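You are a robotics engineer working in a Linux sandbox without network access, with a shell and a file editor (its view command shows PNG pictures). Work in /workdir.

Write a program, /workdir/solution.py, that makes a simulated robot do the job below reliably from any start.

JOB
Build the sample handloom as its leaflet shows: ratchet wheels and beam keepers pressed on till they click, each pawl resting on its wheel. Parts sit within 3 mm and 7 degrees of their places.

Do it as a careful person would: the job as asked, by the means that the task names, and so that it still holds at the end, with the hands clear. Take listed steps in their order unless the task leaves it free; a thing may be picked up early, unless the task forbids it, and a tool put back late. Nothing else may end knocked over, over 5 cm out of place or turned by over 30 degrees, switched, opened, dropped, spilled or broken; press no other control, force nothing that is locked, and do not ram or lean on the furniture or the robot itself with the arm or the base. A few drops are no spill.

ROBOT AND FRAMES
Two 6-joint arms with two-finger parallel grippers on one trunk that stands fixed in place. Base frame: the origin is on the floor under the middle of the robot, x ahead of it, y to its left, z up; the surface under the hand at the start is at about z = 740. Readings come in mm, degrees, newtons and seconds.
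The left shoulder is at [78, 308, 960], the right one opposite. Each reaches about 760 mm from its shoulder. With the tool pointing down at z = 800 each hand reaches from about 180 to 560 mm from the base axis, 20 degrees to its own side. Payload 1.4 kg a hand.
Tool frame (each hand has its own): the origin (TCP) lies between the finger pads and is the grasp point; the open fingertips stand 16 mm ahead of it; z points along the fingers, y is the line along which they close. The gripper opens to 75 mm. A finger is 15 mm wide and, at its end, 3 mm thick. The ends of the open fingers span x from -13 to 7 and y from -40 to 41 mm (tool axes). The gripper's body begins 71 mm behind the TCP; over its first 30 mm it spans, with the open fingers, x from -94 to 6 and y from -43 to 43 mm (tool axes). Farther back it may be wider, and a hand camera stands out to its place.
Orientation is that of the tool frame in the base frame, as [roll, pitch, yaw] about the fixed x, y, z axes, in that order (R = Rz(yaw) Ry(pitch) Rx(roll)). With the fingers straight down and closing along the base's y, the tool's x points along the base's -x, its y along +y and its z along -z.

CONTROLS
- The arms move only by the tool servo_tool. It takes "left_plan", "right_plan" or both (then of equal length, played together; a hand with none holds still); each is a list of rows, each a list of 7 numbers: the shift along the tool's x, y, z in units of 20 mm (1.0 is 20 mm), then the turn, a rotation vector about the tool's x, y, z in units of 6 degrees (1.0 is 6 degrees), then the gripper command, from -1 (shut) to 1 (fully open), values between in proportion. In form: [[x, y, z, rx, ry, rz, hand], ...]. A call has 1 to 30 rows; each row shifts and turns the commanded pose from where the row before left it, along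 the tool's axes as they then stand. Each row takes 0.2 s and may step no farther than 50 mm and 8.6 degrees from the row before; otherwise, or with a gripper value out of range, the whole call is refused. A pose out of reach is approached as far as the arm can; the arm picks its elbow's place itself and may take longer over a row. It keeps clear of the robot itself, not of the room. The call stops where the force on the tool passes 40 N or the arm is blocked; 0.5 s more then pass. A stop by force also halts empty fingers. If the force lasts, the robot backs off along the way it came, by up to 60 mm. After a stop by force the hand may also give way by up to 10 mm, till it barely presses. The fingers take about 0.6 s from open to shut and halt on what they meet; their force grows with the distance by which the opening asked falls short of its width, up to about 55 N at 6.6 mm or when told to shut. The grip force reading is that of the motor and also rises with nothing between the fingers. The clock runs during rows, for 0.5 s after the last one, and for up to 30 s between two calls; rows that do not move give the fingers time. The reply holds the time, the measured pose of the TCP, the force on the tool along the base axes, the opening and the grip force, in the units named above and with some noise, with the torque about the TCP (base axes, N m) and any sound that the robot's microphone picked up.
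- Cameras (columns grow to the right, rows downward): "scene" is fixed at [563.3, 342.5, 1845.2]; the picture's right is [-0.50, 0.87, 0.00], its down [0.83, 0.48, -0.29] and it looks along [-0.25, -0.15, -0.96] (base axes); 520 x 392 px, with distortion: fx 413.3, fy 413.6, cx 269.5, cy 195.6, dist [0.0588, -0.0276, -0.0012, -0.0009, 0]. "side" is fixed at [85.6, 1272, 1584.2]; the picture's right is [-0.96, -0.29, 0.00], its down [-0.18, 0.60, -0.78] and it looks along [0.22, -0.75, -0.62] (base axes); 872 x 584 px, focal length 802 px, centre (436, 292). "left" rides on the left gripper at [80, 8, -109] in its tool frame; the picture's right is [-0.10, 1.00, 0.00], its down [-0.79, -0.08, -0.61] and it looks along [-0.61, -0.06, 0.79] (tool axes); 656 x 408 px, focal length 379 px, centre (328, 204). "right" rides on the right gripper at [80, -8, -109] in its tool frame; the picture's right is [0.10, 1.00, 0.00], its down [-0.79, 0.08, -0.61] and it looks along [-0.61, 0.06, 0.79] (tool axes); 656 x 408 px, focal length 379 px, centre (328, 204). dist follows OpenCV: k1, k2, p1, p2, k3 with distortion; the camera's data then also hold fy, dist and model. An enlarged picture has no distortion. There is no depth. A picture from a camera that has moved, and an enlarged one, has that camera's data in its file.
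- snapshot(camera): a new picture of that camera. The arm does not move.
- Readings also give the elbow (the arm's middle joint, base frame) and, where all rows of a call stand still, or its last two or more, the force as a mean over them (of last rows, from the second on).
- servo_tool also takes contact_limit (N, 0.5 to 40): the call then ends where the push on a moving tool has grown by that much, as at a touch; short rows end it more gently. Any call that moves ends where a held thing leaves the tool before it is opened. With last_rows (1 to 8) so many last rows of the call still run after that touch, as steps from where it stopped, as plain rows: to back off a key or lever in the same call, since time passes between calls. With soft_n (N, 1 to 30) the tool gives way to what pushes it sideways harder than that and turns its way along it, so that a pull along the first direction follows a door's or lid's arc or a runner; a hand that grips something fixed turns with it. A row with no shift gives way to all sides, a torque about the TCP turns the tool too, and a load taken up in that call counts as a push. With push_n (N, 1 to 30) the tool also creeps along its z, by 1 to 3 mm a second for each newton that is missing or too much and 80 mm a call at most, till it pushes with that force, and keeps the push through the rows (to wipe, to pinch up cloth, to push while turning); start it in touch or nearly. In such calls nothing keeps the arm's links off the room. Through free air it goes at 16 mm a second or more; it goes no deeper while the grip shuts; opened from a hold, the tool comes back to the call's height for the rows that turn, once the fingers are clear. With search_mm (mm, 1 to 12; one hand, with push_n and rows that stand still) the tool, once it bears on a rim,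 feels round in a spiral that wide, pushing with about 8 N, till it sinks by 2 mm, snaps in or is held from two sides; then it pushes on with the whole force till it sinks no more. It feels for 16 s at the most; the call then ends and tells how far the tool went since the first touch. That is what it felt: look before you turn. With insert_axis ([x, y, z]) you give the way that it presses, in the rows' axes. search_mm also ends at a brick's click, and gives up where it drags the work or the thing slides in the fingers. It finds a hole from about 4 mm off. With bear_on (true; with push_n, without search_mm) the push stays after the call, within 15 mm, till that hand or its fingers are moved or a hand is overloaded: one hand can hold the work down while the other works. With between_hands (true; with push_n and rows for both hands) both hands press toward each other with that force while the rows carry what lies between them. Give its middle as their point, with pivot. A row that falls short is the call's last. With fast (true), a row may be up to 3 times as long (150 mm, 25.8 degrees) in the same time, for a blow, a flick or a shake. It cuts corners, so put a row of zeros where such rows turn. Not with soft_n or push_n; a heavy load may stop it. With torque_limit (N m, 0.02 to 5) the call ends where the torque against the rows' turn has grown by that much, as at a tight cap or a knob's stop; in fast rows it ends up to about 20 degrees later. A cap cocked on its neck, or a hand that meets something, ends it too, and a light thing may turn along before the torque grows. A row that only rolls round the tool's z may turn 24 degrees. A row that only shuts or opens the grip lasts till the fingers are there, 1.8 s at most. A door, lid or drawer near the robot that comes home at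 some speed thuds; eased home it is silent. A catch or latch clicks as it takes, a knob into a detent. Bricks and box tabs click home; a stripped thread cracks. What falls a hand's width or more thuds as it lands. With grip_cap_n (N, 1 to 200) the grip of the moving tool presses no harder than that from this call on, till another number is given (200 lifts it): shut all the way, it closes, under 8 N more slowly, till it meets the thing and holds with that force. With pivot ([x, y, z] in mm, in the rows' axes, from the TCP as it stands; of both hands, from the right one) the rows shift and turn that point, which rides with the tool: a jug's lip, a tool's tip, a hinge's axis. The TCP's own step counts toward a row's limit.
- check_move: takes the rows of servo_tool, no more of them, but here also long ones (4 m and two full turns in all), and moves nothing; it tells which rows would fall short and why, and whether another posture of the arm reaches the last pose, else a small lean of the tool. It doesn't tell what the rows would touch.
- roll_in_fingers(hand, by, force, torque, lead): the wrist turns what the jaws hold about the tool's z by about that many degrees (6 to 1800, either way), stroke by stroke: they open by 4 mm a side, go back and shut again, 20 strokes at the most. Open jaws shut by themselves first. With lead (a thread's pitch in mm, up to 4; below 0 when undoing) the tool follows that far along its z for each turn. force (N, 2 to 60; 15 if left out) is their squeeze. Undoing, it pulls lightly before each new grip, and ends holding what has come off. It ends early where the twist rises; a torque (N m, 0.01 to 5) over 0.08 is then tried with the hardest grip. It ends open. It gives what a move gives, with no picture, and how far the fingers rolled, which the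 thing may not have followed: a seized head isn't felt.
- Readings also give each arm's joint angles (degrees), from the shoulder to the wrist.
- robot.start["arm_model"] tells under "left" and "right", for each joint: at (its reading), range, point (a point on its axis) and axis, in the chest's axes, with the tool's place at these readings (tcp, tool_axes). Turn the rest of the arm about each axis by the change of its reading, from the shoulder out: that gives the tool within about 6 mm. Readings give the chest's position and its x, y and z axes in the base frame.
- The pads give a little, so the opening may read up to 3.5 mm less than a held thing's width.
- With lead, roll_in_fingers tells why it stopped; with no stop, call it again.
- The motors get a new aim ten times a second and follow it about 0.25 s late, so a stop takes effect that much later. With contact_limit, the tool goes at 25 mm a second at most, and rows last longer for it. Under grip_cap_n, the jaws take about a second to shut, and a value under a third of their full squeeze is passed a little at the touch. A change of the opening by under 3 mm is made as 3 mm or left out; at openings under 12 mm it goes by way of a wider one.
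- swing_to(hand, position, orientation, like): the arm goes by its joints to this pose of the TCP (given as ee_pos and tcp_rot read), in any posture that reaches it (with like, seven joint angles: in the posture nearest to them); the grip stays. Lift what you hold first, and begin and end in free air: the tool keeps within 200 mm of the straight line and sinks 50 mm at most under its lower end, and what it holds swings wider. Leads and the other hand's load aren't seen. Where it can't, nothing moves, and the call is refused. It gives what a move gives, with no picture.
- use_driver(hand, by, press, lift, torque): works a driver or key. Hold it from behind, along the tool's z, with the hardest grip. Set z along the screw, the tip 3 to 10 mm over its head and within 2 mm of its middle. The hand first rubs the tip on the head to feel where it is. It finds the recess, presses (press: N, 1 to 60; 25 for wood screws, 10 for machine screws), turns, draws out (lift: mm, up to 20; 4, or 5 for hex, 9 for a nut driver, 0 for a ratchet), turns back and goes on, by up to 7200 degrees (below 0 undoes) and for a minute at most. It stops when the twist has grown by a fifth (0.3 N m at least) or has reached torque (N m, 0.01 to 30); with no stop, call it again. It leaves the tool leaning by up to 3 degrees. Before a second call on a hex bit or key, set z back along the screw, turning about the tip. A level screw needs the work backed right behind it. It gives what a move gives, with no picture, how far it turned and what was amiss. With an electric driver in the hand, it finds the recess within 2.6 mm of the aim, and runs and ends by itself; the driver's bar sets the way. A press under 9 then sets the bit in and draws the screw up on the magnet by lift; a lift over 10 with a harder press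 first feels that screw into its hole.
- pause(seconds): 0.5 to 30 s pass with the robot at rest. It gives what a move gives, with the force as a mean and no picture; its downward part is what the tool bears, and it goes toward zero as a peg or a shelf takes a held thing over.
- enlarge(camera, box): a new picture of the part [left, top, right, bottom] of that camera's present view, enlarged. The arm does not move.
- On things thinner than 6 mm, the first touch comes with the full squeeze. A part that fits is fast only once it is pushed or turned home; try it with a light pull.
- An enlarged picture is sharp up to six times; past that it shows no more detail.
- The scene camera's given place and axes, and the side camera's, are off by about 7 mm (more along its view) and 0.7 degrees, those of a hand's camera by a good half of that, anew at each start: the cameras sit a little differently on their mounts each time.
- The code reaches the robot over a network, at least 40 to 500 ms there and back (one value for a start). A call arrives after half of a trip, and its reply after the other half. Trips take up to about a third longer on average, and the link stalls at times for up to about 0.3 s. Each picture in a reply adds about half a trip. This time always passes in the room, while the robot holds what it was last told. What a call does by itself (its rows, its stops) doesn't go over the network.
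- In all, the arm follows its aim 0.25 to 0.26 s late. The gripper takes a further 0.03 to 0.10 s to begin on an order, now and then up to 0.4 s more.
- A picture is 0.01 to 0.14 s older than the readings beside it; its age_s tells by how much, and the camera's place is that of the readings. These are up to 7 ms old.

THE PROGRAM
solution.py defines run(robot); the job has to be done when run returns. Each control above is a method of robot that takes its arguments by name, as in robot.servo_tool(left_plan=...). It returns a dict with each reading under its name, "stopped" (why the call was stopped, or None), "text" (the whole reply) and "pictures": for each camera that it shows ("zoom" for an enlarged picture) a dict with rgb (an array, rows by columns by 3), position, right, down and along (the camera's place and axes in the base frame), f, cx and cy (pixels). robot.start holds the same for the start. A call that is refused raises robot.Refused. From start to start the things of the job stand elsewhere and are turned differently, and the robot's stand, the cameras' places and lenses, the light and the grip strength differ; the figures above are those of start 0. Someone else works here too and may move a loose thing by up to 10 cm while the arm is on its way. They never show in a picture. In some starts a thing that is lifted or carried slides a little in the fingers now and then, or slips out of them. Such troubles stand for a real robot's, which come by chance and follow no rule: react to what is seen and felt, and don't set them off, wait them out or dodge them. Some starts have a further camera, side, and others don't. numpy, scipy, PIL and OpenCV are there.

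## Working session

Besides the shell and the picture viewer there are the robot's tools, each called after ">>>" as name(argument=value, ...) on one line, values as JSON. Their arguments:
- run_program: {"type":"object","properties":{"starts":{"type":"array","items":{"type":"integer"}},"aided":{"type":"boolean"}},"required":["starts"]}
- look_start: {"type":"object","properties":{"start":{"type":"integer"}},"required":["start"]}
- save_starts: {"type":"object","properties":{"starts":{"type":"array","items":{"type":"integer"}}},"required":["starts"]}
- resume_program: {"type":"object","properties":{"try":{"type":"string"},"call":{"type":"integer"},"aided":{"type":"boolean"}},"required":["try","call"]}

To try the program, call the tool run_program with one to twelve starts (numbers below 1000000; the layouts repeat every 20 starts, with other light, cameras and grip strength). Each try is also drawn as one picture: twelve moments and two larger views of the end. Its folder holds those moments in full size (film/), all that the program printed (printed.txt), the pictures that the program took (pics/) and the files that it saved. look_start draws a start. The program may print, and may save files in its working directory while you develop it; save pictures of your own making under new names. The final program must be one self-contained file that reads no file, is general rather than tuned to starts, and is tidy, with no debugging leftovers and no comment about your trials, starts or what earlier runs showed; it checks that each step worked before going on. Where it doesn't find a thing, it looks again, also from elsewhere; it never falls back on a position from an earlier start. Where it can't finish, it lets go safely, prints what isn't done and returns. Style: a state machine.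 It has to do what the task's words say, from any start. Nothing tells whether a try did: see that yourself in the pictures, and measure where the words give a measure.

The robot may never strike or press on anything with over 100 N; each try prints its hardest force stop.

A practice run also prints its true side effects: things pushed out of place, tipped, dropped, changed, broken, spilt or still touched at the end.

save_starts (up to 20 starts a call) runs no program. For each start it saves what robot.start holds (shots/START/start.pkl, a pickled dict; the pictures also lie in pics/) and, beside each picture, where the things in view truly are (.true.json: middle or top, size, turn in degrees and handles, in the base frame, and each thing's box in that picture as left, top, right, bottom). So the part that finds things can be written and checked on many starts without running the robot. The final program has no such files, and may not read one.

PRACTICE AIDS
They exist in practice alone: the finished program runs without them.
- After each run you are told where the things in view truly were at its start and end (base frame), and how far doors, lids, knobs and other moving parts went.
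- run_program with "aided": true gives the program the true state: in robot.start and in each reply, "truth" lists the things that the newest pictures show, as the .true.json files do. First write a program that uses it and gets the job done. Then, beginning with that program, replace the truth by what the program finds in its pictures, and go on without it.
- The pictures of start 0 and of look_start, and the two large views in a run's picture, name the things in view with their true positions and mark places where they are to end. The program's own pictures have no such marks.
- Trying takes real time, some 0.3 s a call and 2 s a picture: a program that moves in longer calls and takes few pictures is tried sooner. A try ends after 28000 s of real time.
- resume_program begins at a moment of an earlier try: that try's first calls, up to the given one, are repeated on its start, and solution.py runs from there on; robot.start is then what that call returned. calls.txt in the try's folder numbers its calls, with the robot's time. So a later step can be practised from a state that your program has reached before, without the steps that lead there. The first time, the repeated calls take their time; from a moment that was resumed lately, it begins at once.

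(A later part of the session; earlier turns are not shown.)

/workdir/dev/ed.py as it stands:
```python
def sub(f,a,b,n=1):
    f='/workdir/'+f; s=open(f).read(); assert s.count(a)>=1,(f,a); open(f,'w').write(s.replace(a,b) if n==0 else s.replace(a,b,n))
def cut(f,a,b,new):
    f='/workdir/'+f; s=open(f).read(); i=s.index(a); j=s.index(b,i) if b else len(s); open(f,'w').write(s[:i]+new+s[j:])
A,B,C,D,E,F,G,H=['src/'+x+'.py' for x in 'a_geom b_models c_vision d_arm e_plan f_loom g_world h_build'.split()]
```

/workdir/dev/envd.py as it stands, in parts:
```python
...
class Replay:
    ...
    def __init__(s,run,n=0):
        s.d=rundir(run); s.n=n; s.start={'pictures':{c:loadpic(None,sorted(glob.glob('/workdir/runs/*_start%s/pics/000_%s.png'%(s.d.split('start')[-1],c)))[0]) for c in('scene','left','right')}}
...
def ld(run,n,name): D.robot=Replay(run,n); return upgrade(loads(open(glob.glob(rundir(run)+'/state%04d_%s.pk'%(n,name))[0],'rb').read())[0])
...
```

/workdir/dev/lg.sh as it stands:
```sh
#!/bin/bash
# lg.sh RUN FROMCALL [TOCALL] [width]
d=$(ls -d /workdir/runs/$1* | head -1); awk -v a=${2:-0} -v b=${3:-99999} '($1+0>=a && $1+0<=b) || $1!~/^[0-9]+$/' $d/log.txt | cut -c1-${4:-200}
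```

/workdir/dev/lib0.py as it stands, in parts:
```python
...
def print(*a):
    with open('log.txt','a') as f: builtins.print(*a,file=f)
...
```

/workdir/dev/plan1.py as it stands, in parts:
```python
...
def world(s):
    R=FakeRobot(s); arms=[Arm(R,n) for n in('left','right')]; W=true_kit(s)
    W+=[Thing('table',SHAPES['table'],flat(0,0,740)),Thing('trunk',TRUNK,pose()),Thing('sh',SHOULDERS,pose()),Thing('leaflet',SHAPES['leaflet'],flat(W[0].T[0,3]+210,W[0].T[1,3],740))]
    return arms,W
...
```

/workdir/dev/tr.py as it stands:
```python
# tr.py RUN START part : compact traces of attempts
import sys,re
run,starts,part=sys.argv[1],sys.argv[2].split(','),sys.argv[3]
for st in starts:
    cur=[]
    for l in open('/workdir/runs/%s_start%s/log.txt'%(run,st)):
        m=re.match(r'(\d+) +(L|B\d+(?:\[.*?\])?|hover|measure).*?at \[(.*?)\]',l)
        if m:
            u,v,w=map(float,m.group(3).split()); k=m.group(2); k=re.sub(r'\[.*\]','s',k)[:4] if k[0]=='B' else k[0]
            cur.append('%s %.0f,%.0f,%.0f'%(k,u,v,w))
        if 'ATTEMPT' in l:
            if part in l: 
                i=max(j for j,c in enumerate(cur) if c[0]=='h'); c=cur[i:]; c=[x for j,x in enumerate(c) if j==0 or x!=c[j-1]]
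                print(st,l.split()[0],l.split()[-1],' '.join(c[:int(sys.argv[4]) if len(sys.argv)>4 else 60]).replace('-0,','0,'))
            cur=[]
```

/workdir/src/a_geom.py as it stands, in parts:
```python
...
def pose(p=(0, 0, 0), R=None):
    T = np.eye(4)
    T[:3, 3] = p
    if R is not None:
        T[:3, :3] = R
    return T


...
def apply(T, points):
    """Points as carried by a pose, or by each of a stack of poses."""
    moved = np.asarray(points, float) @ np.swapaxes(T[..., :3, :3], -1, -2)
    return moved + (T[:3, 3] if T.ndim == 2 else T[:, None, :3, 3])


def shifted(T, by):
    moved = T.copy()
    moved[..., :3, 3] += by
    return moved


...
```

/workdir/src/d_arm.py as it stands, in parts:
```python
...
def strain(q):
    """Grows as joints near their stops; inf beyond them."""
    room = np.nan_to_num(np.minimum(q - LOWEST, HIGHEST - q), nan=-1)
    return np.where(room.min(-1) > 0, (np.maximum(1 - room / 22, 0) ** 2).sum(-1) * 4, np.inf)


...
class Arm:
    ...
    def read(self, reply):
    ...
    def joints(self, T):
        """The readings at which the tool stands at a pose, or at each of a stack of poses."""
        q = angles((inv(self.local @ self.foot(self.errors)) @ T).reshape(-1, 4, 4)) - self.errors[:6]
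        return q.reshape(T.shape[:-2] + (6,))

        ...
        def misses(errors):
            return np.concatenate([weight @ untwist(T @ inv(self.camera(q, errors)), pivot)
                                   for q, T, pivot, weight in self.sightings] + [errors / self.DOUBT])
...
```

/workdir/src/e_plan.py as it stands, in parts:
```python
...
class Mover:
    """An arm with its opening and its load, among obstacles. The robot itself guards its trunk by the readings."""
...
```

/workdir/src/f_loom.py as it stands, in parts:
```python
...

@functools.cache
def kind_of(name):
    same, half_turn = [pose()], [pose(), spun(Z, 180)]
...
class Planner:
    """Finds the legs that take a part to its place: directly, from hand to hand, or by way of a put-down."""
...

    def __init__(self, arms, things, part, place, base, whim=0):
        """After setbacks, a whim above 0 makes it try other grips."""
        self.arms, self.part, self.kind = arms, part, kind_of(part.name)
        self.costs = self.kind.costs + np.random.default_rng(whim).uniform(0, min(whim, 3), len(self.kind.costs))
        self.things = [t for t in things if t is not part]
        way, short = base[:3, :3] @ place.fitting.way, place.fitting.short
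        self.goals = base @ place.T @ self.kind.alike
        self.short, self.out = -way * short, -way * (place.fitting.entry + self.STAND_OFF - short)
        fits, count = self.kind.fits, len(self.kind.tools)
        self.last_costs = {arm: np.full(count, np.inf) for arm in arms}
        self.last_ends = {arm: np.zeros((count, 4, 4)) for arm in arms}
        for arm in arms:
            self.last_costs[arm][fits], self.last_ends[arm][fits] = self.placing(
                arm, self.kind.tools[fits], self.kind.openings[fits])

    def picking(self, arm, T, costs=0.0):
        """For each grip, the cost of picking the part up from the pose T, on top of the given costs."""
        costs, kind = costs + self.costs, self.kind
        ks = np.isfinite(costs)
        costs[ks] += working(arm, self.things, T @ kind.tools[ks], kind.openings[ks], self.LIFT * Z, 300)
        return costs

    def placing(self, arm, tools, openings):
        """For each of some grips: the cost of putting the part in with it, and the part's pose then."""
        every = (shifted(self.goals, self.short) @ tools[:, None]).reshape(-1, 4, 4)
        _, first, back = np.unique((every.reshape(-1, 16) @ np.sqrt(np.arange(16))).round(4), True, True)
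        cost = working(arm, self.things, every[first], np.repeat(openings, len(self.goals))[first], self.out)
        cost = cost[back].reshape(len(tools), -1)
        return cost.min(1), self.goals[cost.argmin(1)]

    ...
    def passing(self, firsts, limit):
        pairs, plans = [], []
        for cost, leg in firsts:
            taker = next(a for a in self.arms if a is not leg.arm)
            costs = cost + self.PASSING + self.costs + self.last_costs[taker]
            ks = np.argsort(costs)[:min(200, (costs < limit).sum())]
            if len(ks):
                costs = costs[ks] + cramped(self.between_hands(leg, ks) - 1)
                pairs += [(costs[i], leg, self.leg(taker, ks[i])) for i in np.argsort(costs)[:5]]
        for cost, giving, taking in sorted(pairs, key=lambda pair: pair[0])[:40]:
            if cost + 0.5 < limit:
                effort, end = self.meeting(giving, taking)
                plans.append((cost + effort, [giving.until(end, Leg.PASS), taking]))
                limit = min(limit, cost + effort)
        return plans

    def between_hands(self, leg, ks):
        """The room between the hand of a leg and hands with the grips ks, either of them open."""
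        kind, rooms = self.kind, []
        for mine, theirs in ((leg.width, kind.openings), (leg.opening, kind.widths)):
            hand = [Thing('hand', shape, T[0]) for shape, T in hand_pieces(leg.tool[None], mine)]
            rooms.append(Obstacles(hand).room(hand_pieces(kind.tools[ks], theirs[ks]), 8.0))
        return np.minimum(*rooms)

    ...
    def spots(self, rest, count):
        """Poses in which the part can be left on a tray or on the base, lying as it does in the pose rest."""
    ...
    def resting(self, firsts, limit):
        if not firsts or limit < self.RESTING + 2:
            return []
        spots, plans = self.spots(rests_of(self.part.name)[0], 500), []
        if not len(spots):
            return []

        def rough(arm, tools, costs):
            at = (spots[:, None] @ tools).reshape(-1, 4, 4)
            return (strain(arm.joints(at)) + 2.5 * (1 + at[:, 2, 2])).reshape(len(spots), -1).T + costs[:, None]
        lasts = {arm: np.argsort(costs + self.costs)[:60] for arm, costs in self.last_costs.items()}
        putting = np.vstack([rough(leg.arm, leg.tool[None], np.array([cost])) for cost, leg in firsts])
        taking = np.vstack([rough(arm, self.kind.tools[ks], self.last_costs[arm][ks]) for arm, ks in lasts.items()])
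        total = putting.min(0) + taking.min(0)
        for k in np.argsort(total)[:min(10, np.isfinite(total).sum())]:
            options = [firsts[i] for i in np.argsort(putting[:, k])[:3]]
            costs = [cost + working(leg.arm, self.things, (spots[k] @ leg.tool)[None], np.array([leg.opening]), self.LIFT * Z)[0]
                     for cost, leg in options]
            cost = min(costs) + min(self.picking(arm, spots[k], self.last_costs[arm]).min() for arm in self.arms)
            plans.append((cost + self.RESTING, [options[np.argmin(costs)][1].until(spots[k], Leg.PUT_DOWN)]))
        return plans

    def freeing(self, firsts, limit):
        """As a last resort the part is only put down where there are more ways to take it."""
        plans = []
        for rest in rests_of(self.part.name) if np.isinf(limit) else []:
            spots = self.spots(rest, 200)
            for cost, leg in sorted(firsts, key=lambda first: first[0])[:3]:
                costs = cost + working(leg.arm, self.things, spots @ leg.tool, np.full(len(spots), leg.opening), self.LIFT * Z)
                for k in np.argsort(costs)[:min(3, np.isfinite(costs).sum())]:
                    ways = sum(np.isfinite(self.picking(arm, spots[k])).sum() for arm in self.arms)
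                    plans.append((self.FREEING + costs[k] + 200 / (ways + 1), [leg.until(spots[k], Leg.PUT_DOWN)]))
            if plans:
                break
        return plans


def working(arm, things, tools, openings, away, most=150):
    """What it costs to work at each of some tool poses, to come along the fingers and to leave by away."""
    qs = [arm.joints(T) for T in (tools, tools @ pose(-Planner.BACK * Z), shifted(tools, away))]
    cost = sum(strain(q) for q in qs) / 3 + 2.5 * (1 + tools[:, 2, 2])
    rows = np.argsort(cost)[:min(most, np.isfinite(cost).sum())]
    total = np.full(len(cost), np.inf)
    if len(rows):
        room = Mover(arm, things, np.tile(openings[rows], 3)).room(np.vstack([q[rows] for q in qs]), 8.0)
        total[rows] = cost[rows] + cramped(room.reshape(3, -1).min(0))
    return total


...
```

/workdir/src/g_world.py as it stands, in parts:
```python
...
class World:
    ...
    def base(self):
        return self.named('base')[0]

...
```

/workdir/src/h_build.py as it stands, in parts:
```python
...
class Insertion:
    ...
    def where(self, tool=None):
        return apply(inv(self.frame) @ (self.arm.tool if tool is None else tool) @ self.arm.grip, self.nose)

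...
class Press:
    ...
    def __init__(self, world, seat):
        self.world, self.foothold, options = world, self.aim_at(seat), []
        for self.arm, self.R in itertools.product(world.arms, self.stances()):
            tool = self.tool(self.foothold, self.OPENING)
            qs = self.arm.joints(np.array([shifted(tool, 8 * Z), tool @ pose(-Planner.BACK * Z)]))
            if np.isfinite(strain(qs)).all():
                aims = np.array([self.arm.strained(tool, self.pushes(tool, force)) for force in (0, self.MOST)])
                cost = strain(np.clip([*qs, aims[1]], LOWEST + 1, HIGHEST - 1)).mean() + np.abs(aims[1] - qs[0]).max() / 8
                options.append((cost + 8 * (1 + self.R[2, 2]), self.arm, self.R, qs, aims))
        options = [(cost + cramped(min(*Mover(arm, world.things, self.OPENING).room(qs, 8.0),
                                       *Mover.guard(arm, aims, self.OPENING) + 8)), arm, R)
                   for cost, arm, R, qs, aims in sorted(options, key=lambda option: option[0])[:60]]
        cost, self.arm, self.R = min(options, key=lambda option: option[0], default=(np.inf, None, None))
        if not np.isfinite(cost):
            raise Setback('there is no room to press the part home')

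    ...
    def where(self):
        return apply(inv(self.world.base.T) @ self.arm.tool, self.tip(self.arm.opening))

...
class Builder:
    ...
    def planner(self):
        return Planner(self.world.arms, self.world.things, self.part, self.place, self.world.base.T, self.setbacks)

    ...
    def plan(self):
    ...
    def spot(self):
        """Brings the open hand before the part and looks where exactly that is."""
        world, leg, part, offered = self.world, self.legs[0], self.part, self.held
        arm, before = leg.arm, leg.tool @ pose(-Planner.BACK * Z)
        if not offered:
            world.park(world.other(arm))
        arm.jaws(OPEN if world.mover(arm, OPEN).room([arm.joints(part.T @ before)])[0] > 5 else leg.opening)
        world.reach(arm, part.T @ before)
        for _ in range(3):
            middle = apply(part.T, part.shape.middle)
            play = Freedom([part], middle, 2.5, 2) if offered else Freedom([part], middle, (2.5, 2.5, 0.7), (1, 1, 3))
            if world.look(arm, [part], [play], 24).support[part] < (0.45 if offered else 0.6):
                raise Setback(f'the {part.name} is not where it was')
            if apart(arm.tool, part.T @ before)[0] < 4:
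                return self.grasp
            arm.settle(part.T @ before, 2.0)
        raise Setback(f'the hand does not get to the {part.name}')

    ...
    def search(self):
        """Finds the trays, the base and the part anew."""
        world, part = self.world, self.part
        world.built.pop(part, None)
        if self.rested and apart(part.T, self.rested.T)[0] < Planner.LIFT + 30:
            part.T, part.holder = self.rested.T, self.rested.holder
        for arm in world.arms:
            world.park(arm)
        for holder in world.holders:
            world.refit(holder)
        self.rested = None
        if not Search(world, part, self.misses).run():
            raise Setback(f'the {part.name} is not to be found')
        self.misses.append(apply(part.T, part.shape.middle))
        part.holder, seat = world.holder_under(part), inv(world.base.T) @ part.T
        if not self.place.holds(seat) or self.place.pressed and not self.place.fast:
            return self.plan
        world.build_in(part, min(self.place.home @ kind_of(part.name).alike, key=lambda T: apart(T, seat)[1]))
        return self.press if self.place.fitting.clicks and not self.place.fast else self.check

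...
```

View /workdir/v/a.png

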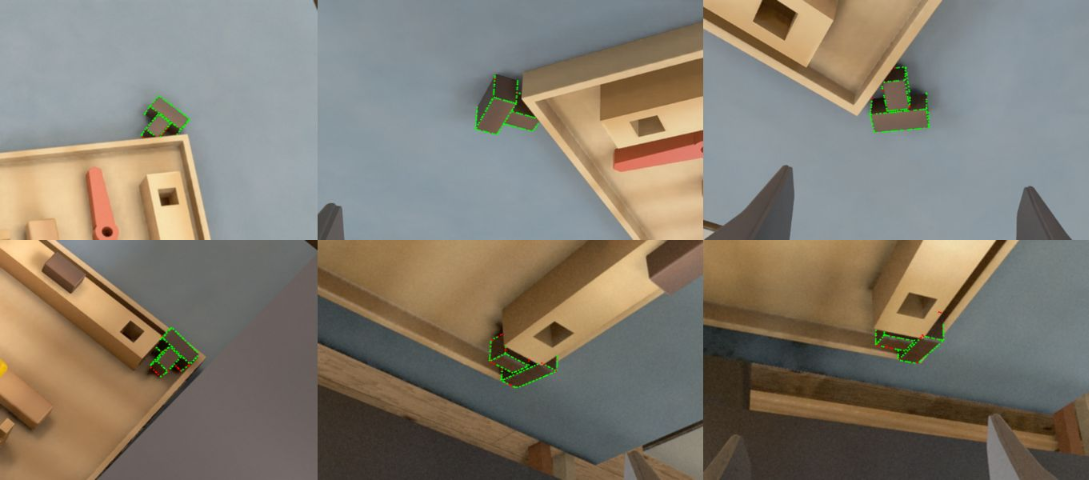

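```bash
cd /workdir; python3 - <<'EOF'
exec(open('/workdir/dev/ed.py').read())
cut(F,"def working(arm, things","@functools.cache\ndef meeting_poses",'''def working(arm, things, tools, openings, away, leeway=0.0, most=150):
    """What it costs to work at each of some tool poses, to come along the fingers and to leave by away."""
    qs = [arm.joints(T) for T in (tools, tools @ pose(-Planner.BACK * Z), shifted(tools, away))]
    cost = sum(strain(q) for q in qs) / 3 + 2.5 * (1 + tools[:, 2, 2])
    rows = np.argsort(cost)[:min(most, np.isfinite(cost).sum())]
    total = np.full(len(cost), np.inf)
    if len(rows):
        room = Mover(arm, things, np.tile(openings[rows], 3)).room(np.vstack([q[rows] for q in qs]), 8.0)
        total[rows] = cost[rows] + cramped(room.reshape(3, -1).min(0), leeway)
    return total


def cramped(room, leeway=0.0):
    """What it costs to work with so little room. At a price, up to leeway mm of the least room may be lacking."""
    lack = np.maximum(0.8 - room, 0)
    return np.where(lack <= leeway, 4 / (room + lack) - 0.5 + 14 * lack / max(leeway, 1), np.inf)


''')
sub(F,'''    def __init__(self, arms, things, part, place, base, whim=0):
        """After setbacks, a whim above 0 makes it try other grips."""
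        self.arms, self.part, self.kind = arms, part, kind_of(part.name)''','''    def __init__(self, arms, things, part, place, base, leeway=0.0, whim=0):
        """The fingers may brush things by leeway mm. After setbacks, a whim above 0 makes it try other grips."""
        self.arms, self.part, self.kind, self.leeway = arms, part, kind_of(part.name), leeway''')
sub(F,'''    def picking(self, arm, T, costs=0.0):''','''    def lifting(self, arm, tools, openings, most=150):
        return working(arm, self.things, tools, openings, self.LIFT * Z, self.leeway, most)

    def picking(self, arm, T, costs=0.0):''')
sub(F,"working(arm, self.things, T @ kind.tools[ks], kind.openings[ks], self.LIFT * Z, 300)","self.lifting(arm, T @ kind.tools[ks], kind.openings[ks], 300)")
sub(F,"np.repeat(openings, len(self.goals))[first], self.out)","np.repeat(openings, len(self.goals))[first], self.out, self.leeway)")
sub(F,"""[cost + working(leg.arm, self.things, (spots[k] @ leg.tool)[None], np.array([leg.opening]), self.LIFT * Z)[0]
                     for cost, leg in options]""","""[cost + self.lifting(leg.arm, (spots[k] @ leg.tool)[None], np.array([leg.opening]))[0] for cost, leg in options]""")
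sub(F,"working(leg.arm, self.things, spots @ leg.tool, np.full(len(spots), leg.opening), self.LIFT * Z)","self.lifting(leg.arm, spots @ leg.tool, np.full(len(spots), leg.opening))")
sub(F,"cramped(self.between_hands(leg, ks) - 1)","cramped(self.between_hands(leg, ks) - 1, self.leeway / 2)")
sub(H,"        return Planner(self.world.arms, self.world.things, self.part, self.place, self.world.base.T, self.setbacks)","        world, leeway = self.world, 3.5 if self.held else 1.8\n        return Planner(world.arms, world.things, self.part, self.place, world.base.T, leeway, self.setbacks)")
sub(H,"self.OPENING) + 8)), arm, R)","self.OPENING) + 8), 2.0), arm, R)")
sub(H,"""(0.45 if offered else 0.6):
""","""(0.45 if offered or self.setbacks else 0.6):
                self.misses.append(middle)
""")
sub(H,"        self.misses.append(apply(part.T, part.shape.middle))\n","")
EOF
cat > dev/t.py <<'EOF'
exec(open('/workdir/dev/envd.py').read())
D.quiet=True
for run,n in (('047_start23',1124),('047_start38',832),('047_start20',580),('047_start39',629),('047_start39',610)):
    b=ld(run,n,'plan'); t=time.time(); b.planner().plan(b.held); print('%.1fs'%(time.time()-t))
EOF
python3 dev/t.py; python3 dev/tr.py 047 29,32,34 rail 44 | cut -c1-560
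```

```text
   PLAN keeper 20.8 [('right', 'pass'), ('left', 'place')]
4.3s
   PLAN keeper 21.6 [('left', 'pass'), ('right', 'place')]
1.8s
   PLAN wheel 6.4 [('left', 'place')]
0.0s
   PLAN warp beam 4.8 [('left', 'place')]
0.4s
   PLAN warp beam 4.2 [('left', 'place')]
0.7s
29 412 False h -4,1,46 L -3,0,43 L -3,1,42 L -4,2,40 B4 -1,0,36 L -2,0,35 L -2,-1,35 B4 -2,-2,34 B4 -1,-2,34 L -1,-3,37 L -1,-1,39 B4 0,-2,36 B4s 1,-4,34 B4s 2,-4,34 B4s 1,-5,34 B4s 2,-6,34 B4s 1,-6,34 B4s 2,-7,35 B4s 1,-9,35 B4s 2,-11,36 B5s 3,-8,33 B5s 3,-7,32 B8 4,-8,30 B8 4,-8,29 B4s 3,-8,30 B4s 3,-7,30 B4s 4,-7,30 B4s 3,-5,30 B4s 4,-4,31 B4s 4,-1,31 B4s 4,0,31 B4s 4,0,31 B4s 4,1,31 B5s 4,0,29 B8 4,-4,27 L 3,-5,29 L 1,-4,29 B4 3,-4,28 B4s 4,-4,28 B4s 5,-4,27 B4s 6,-4,28 B5s 6,-4,27 B5s 3,-4,22 B8 1,1,16
29 444 True h 3,0,47 L 3,0,41 L 3,0,39 L 3,0,38 L 4,0,34 L 3,-1,32 L 4,0,30 L 3,0,27 L 4,0,23 L 3,0,20 L 3,0,18 L 3,0,17 B4 2,0,17 B4 2,0,17 B4s 0,0,16 B4s 0,0,17 B4s -2,-1,14 B4s -2,0,13 B5s -2,0,13 B5s -1,-1,3 B8 -1,0,-1 L 0,0,-0 B8 0,0,-1 B8 0,0,-1
29 526 False h 4,1,46 L 4,0,41 L 4,1,41 L 4,0,38 L 4,-1,36 B4 2,0,35 B4 1,1,35 B4s 1,0,35 B4s 2,-1,35 B4s 2,-3,35 B4s 2,-4,35 B4s 2,-5,35 B4s 2,-6,36 B4s 1,-7,37 B4s 0,-10,37 B5s -1,-10,35 B5s -1,-11,35 B8 -2,-10,34 B8 -3,-10,34 B4s -2,-10,35 B4s -4,-8,34 B4s -4,-6,35 B4s -4,-5,35 B4s -5,-3,36 B4s -5,4,35 B5s -4,5,31 B8 -5,5,30 B8 -4,5,30 B4s -4,4,31 B4s -3,4,31 B4s -3,3,31 B4s -3,2,31 B4s -3,0,31 B4s -3,0,31 B4s -3,-2,31 B4s -3,-3,31 B4s -3,-4,31 B4s -2,-5,32 B5s -3,-3,31 B5s -3,-3,30 B8 -4,-2,30
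29 577 False h 4,1,47 L 4,-1,42 L 3,0,40 L 4,0,38 L 3,0,35 L 4,0,34 B4 -1,0,25 L 1,0,19 L 2,0,19 L 2,0,18 L 3,0,18 B4 1,1,17 B4s 0,1,17 B4s -1,1,16 B4s -3,2,16 B4s -4,2,16 B5s -3,2,16 B5s -3,2,17 B8 -2,2,16 B4s -1,1,17 B4s -1,2,18 B4s 0,0,18 B4s 1,0,18 B5s 0,0,17 B5s 0,1,17 B8 -1,1,16 B8 -2,2,15 B4s -2,1,16 B4s -3,2,16 B4s -4,1,16 B4s -4,1,17 B5s -3,2,16 B5s -3,1,16 B8 -2,1,15
29 608 False h 3,-1,44 L 4,0,42 L 4,0,41 L 4,0,38 L 3,0,37 B4 -2,-1,29 L 1,0,26 L 1,0,25 B4 -2,-1,19 L 1,-1,19 B4 -1,-2,19 B4s -2,-1,19 B4s -3,-1,18 B4s -5,-2,18 B4s -6,-1,18 B5s -6,-1,18 B5s -8,-1,17 B8 -8,-1,17
29 670 True h 3,1,46 L 4,-1,42 L 3,0,41 L 4,0,38 L 4,-1,37 B4 3,-1,36 B4 3,0,35 B4s 3,0,35 B4s 3,-1,35 B4s 3,-2,35 B4s 3,-3,35 B4s 3,-4,36 B4s 2,-6,36 B4s 2,-7,36 B4s 2,-7,37 B4s 3,-9,37 B4s 2,-11,37 B5s 1,-11,36 B8 0,-10,35 B8 0,-10,35 B8 -1,-10,35 B4s 0,-9,36 B4s 0,-8,36 B4s -1,-7,36 B4s -2,-5,36 B4s -2,-4,36 B4s -2,-2,36 B4s -2,0,37 B4s -2,2,37 B4s -2,6,37 B4s -3,6,33 B4s -3,6,30 B5s -5,5,20 B5s -5,5,19 B8 -5,3,18 B8 -5,2,18 L -3,0,21 L 4,-1,23 B4 2,-1,18 B4s 1,0,17 B4s -2,0,17 B4s -2,-1,15 B4s -2,-1,14 B5s -1,-1,13
32 335 False h -3,0,45 L -4,0,41 L -4,0,39 L -4,1,36 L -3,0,34 L -3,0,32 L -3,0,29 L -4,0,25 L -4,0,22 L -3,0,19 L -3,0,18 B4 -3,-1,18 B4s -2,-1,18 B4s 0,-1,17 B4s 0,-2,17 B4s 1,-2,17 B5s 0,-3,17 B5s 1,-4,17 B8 0,-5,16 B4s 0,-4,16 B4s -1,-5,17 B4s -1,-4,17 B4s -2,-4,16 B5s -1,-4,16 B5s -1,-5,16 B8 0,-5,15 B8 -1,-5,15 B4s 0,-4,15 B4s 1,-5,15 B4s 1,-4,15 B4s 2,-4,15 B4s 2,-5,15 B4s 3,-4,15 B5s 2,-4,15 B5s 1,-4,15 B8 1,-4,14 B8 1,-4,13
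32 371 True h 4,0,46 L 5,-2,43 L 3,0,40 L 4,0,38 L 4,1,37 B4 0,0,34 L 3,-1,33 L 3,0,31 L 4,-1,27 L 4,0,23 L 4,-1,21 L 4,1,19 L 4,0,18 B4 3,0,18 B4 3,0,18 B4s 1,0,18 B4s -1,0,17 B4s -1,0,16 B4s -1,0,15 B5s -1,-1,14 B5s -3,0,11 B8 -2,-3,7 L -1,0,4 L 0,0,3 L -1,0,1 B8 -2,-1,0
32 442 False h 4,0,47 L 5,0,43 L 4,0,40 L 4,0,38 L 4,0,36 B4 4,0,35 B4 4,1,35 B4s 3,0,36 B4s 3,-1,35 B4s 3,-2,36 B4s 2,-2,35 B4s 2,-5,35 B4s 2,-6,36 B4s 2,-8,36 B4s 1,-10,36 B5s 1,-10,35 B8 0,-10,34 B4s 0,-10,35 B4s 0,-8,35 B4s 0,-6,34 B4s 0,-5,35 B4s -1,-3,35 B4s 0,-3,34 B4s 0,-2,34 B4s 0,0,34 B4s 0,1,34 B4s -1,3,34 B4s -2,11,33 B5s -10,12,21 B5s -11,12,20 B8 -12,10,18 B8 -11,11,18 B8 -11,10,18
32 501 False h 4,0,46 L 5,-1,42 L 4,0,40 L 4,0,38 L 4,0,36 B4 4,1,35 B4 4,0,35 B4s 3,-1,36 B4s 3,-2,36 B4s 3,-3,36 B4s 2,-5,36 B4s 2,-7,36 B4s 2,-8,36 B4s 1,-9,37 B4s 1,-11,36 B5s 0,-11,35 B8 -1,-11,34 B8 -1,-10,34 B4s -1,-10,34 B4s 0,-9,34 B4s 0,-8,34 B4s 0,-7,34 B4s -1,-5,34 B4s -1,-4,34 B4s -1,-3,34 B4s -1,-2,34 B4s -1,2,34 B4s -1,4,34 B4s -1,5,34 B4s -2,10,33 B5s -3,9,31 B8 -3,9,30 B4s -3,7,30 B4s -3,5,30 B4s -3,2,30 B4s -3,0,31 B4s -3,0,31 B4s -4,-3,31 B4s -5,-4,31 B4s -5,-5,32 B4s -5,-7,31 B4s -6,-8,30 B5s -14,-5,19 B5s -14,-5,18
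32 545 False h 3,0,47 L 5,0,43 L 3,0,39 L 3,0,38 L 4,0,36 B4 4,1,36 B4 4,2,36 B4s 3,1,36 B4s 3,0,36 B4s 2,-1,36 B4s 2,-2,35 B4s 2,-3,36 B4s 1,-6,36 B4s 1,-7,37 B4s 1,-8,37 B4s 1,-11,37 B5s -1,-11,35 B8 -2,-10,34 B8 -2,-11,34 B4s -1,-9,35 B4s -2,-7,35 B4s -2,-6,34 B4s -2,-5,34 B4s -2,-4,35 B4s -2,-3,34 B4s -2,-2,34 B4s -2,0,34 B4s -2,1,34 B4s -2,3,34 B4s -2,5,34 B4s -2,11,33 B5s -12,13,22 B5s -12,12,20 B8 -13,11,18
32 574 False h 2,-1,46 L 4,0,41 L 5,0,39 L 5,0,38 L 4,0,36 L 4,0,36 B4 4,1,36 B4s 4,0,36 B4s 4,-2,36 B4s 3,-3,36 B4s 3,-4,36 B4s 3,-6,36 B4s 2,-7,36 B4s 1,-10,36 B5s 0,-13,35 B8 -1,-12,34
32 626 False h 5,1,46 L 4,0,43 L 4,0,42 L 4,0,38 L 2,0,35 L 2,0,35 B4 2,1,34 B4 2,2,34 B4s 1,2,34 B4s 2,1,34 B4s 1,-1,34 B4s 1,-2,34 B4s 0,-3,35 B4s 0,-5,35 B4s 0,-7,36 B4s -1,-9,36 B5s -4,-8,32 B5s -3,-7,32 B8 -4,-6,31 B4s -3,-5,30 B4s -3,-4,29 B4s -3,-3,29 B4s -3,-2,29 B4s -3,0,29 B4s -3,0,29 B4s -4,1,29 B4s -4,2,29 B5s -4,0,29 B8 -4,0,28 B8 -4,0,28 B4s -4,-1,29 B4s -4,-3,29 B4s -4,-4,29 B4s -4,-5,29 B4s -4,-7,29 B4s -4,-9,30 B4s -4,-9,29 B5s -4,-9,29 B8 -5,-8,28
32 679 True h 4,0,46 L 3,0,43 L 3,0,40 L 4,0,37 L 4,0,36 B4 3,0,36 B4 3,0,35 B4s 3,-1,35 B4s 3,-2,35 B4s 3,-2,36 B4s 2,-3,36 B4s 2,-4,36 B4s 2,-5,36 B4s 1,-9,36 B4s 0,-12,37 B5s -1,-12,35 B8 -1,-10,34 B4s -1,-10,34 B4s -1,-8,34 B4s -2,-8,34 B4s -2,-7,34 B4s -2,-6,34 B4s -2,-5,34 B4s -2,-4,34 B4s -2,-2,34 B4s -2,0,34 B4s -2,9,34 B4s -2,12,32 B5s -10,13,22 B5s -10,12,21 B8 -11,11,18 L 0,4,18 L 1,3,13 L 0,2,9 L 0,2,7 L 0,2,4 L 0,2,1 L 0,2,-0 B8 0,4,-1 B8 0,6,-1
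34 411 True h -3,0,45 L -3,0,41 L -3,0,39 L -4,0,36 L -4,0,34 L -4,0,32 L -3,0,29 L -3,0,25 L -4,0,22 L -4,0,19 L -3,0,18 L -3,2,17 B4 -2,2,17 B4 -3,2,18 B4s -2,1,18 B4s -1,1,18 B4s 2,1,16 B4s 2,2,14 B5s 1,2,13 B5s 2,-1,9 B8 0,-1,3 L 1,0,0 L 1,0,-0 L 2,0,-0 B8 1,0,-1
34 500 False h 4,0,47 L 5,1,42 L 4,-1,40 L 3,-1,38 L 4,1,37 B4 3,4,34 L 4,3,34 B4 3,5,33 B4 3,6,34 B4s 2,6,34 B4s 2,5,34 B4s 2,3,34 B4s 2,1,35 B4s 2,-1,36 B4s 2,-2,36 B4s 1,-3,36 B4s 1,-4,37 B4s 0,-8,38 B4s 0,-9,38 B4s 0,-11,39 B5s -1,-8,34 B5s -1,-7,34 B8 -1,-5,32 B8 -1,-4,32 B4s -1,-4,34 B4s -1,-2,34 B4s -1,-1,34 B4s -1,1,34 B4s -2,2,33 B4s -2,3,33 B4s -2,6,33 B5s -2,6,31 B8 -3,5,30 B8 -3,4,30 B4s -3,2,31 B4s -3,1,31 B4s -3,0,31 B4s -3,-2,31 B4s -3,-3,31 B4s -3,-4,31 B4s -3,-6,32 B4s -3,-8,33 B4s -3,-8,32 B4s -3,-9,32
34 557 True h 2,0,45 L 4,0,42 L 5,0,39 L 4,0,38 L 3,0,36 L 4,0,36 B4 3,2,34 B4 3,3,34 B4 -2,4,25 L 1,1,21 L 2,1,20 L 4,1,18 L 4,0,18 B4 4,2,16 B4 3,3,16 B4s 3,3,16 B4s 2,2,16 B4s 2,3,16 B4s 1,2,15 B4s 0,2,15 B4s 0,2,15 B4s -1,2,15 B5s 1,3,16 B5s 0,3,16 B8 2,4,16 B8 1,3,15 B4s 2,3,17 B5s 2,3,16 B8 1,4,15 B8 2,4,16 B4s 0,2,15 B4s 0,3,15 B4s 0,2,15 B4s -1,2,14 B4s -2,2,14 B4s -2,2,12 B5s 0,2,12 B5s -3,3,-1 B8 -1,3,-2
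```

```bash
cd /workdir; bash dev/lg.sh 047_start32 372 700 260 | grep "fit\|measure\|play\|==" | sed -E 's/\| (fittings|frame) tray [^|]*//g; s/ +/ /g' | cut -c1-200 | head -34; ls runs/047_start32 | grep "_44[5-9]\|_45[0-2]"
```

```text
372 == release rail clock 500 real 526
374 == check rail clock 503 real 527
377 fit 63 sc 513 cam [1.1 0. 0.2] 0.2 | rail 0.96/340 [-0.5 -0.9 -0.2] 0.3 | base 0.74/207 | plain side 0.94/320 | pinned side 0.94/425 | post 0.87/135 | post 0.90/295 0.9s
377 play plai[-0.6 0.3 -0. ] pinn[-0.3 0.1 -0. ] post[-0.1 -0. -0. ] post[ 0.2 -0. -0. ] rail[-0.3 -0.7 -0.2]
377 == choose rail clock 503 real 530
377 == plan rail clock 503 real 530
377 == spot rail clock 503 real 530
381 fit 64 sc 134 cam [-1.5 2.2 2.8] 0.3 | rail 0.94/159 [1.2 2.7 0.2] 0.6 | base 0.77/133 [ 0.8 -1.7 0. ] 0.4 | plain side 0.95/59 0.4s
384 fit 65 sc 122 cam [ 0.2 -0.4 -0.8] 0.2 | rail 0.84/161 [-0.1 -0.2 0.3] 0.2 | base 0.74/125 [-0.3 0.2 0. ] 0.1 | plain side 0.98/46 0.3s
384 == grasp rail clock 518 real 538
393 == weigh rail clock 529 real 543
394 fit 66 sc 103 cam [-0.1 -0.1 -0.1] 0.3 | base 0.73/120 [ 0.3 -0.1 0. ] 0.0 | plain side 0.92/39 | rail 0.96/89 [ 0.1 -0.3 1.1] 0.8 0.6s
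394 == plan rail clock 529 real 545
394 == carry rail clock 529 real 545
396 fit 67 sc 147 cam [-0.1 0.3 -0.7] 0.1 | base 0.99/75 [-0.1 1.4 0. ] 0.3 | plain side 0.98/163 | post 0.82/164 | rail 0.89/89 [ 0.2 0.7 -0.8] 1.7 0.3s
397 == insert rail clock 540 real 555
404 fit 68 sc 441 cam [-2. -2.5 -0.2] 0.4 | base 0.91/142 [-1.2 -0.3 0. ] 0.2 | plain side 0.96/449 | pinned side 0.95/275 | post 0.73/288 | post 0.95/37 | rail 1.00/22 | rail 0.93/191
404 measure shift [-0.2 0.1 -0.1] at [ 3.1 -0.3 52. ] tilt [ -0.8 -12.2 -0.4] F [ 3.9 -0.5 -0.9] 
448 fit 69 sc 413 cam [-0.5 1. -0.3] 0.2 | base 0.92/149 [0.1 0.3 0. ] 0.1 | plain side 0.92/413 | pinned side 0.96/223 | post 0.72/283 | post 0.92/36 | rail 1.00/20 | rail 0.91/194
448 measure shift [-0.4 5.2 -0.2] at [ 3.5 -3. 49. ] tilt [ -0.6 -12.6 -0.1] F [-3.6 0.4 -1.1] 
507 fit 70 sc 440 cam [ 0.1 -1. -0.1] 0.3 | base 0.93/149 [0.2 0. 0. ] 0.1 | plain side 0.95/452 | pinned side 0.96/255 | post 0.77/290 | post 0.95/37 | rail 1.00/19 | rail 0.91/198
507 measure shift [-0.1 0.1 -0.2] at [ 2.9 4.1 48.7] tilt [ -0.1 -12.3 -0.1] F [-3.4 -0.4 -1.9] 
552 fit 71 sc 419 cam [-0.2 1.4 0.1] 0.2 | base 0.85/142 [0.1 0.3 0. ] 0.0 | plain side 0.94/450 | pinned side 0.95/221 | post 0.71/289 | post 0.95/37 | rail 1.00/20 | rail 0.92/195 [-
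552 measure shift [-0. -0.8 -0.1] at [ 3.2 1.1 49.2] tilt [ -0.7 -12.2 -0.2] F [-7.1 1.3 -0.8] 
581 fit 72 sc 424 cam [ 0.3 -1.3 -0.5] 0.2 | base 0.94/139 [ 0.2 -0.5 0. ] 0.0 | plain side 0.94/433 | pinned side 0.98/218 | post 0.74/289 | post 0.95/37 | rail 1.00/20 | rail 0.91/
581 measure shift [ 0. 0.2 -0.2] at [ 4.7 -0.8 47. ] tilt [ 1. -11.9 0.1] F [ 6.8 -1. -1.2] 
632 fit 73 sc 418 cam [ 0.5 -0.2 0.2] 0.2 | base 0.78/144 [-0.4 0.2 0. ] 0.1 | plain side 0.95/441 | pinned side 0.96/228 | post 0.71/289 | post 0.97/37 | rail 1.00/18 | rail 0.91/
632 measure shift [-0.2 -0.3 -0.3] at [ 4.7 0.4 50.8] tilt [ 0.8 -12.1 -0. ] F [-6.1 0.4 -2.7] 
680 == release rail clock 826 real 833
682 == check rail clock 829 real 834
685 fit 74 sc 487 cam [-0. 1.3 0.1] 0.3 | rail 0.87/334 [ 0.3 -1.1 0.7] 0.5 | base 0.83/162 | plain side 0.93/446 | pinned side 0.92/236 | post 0.85/289 | post 0.97/37 | rail 1.00/27
685 play plai[-0.2 0.1 0. ] pinn[-0.3 0.1 0. ] post[-0.1 0. 0. ] post[-0. 0. 0.] rail[ 0.2 -0.9 0.7]
685 == choose rail clock 829 real 836
685 == plan cloth beam clock 829 real 836
f0069_446.jpg
f0069_447.jpg
f0069_448.jpg
```

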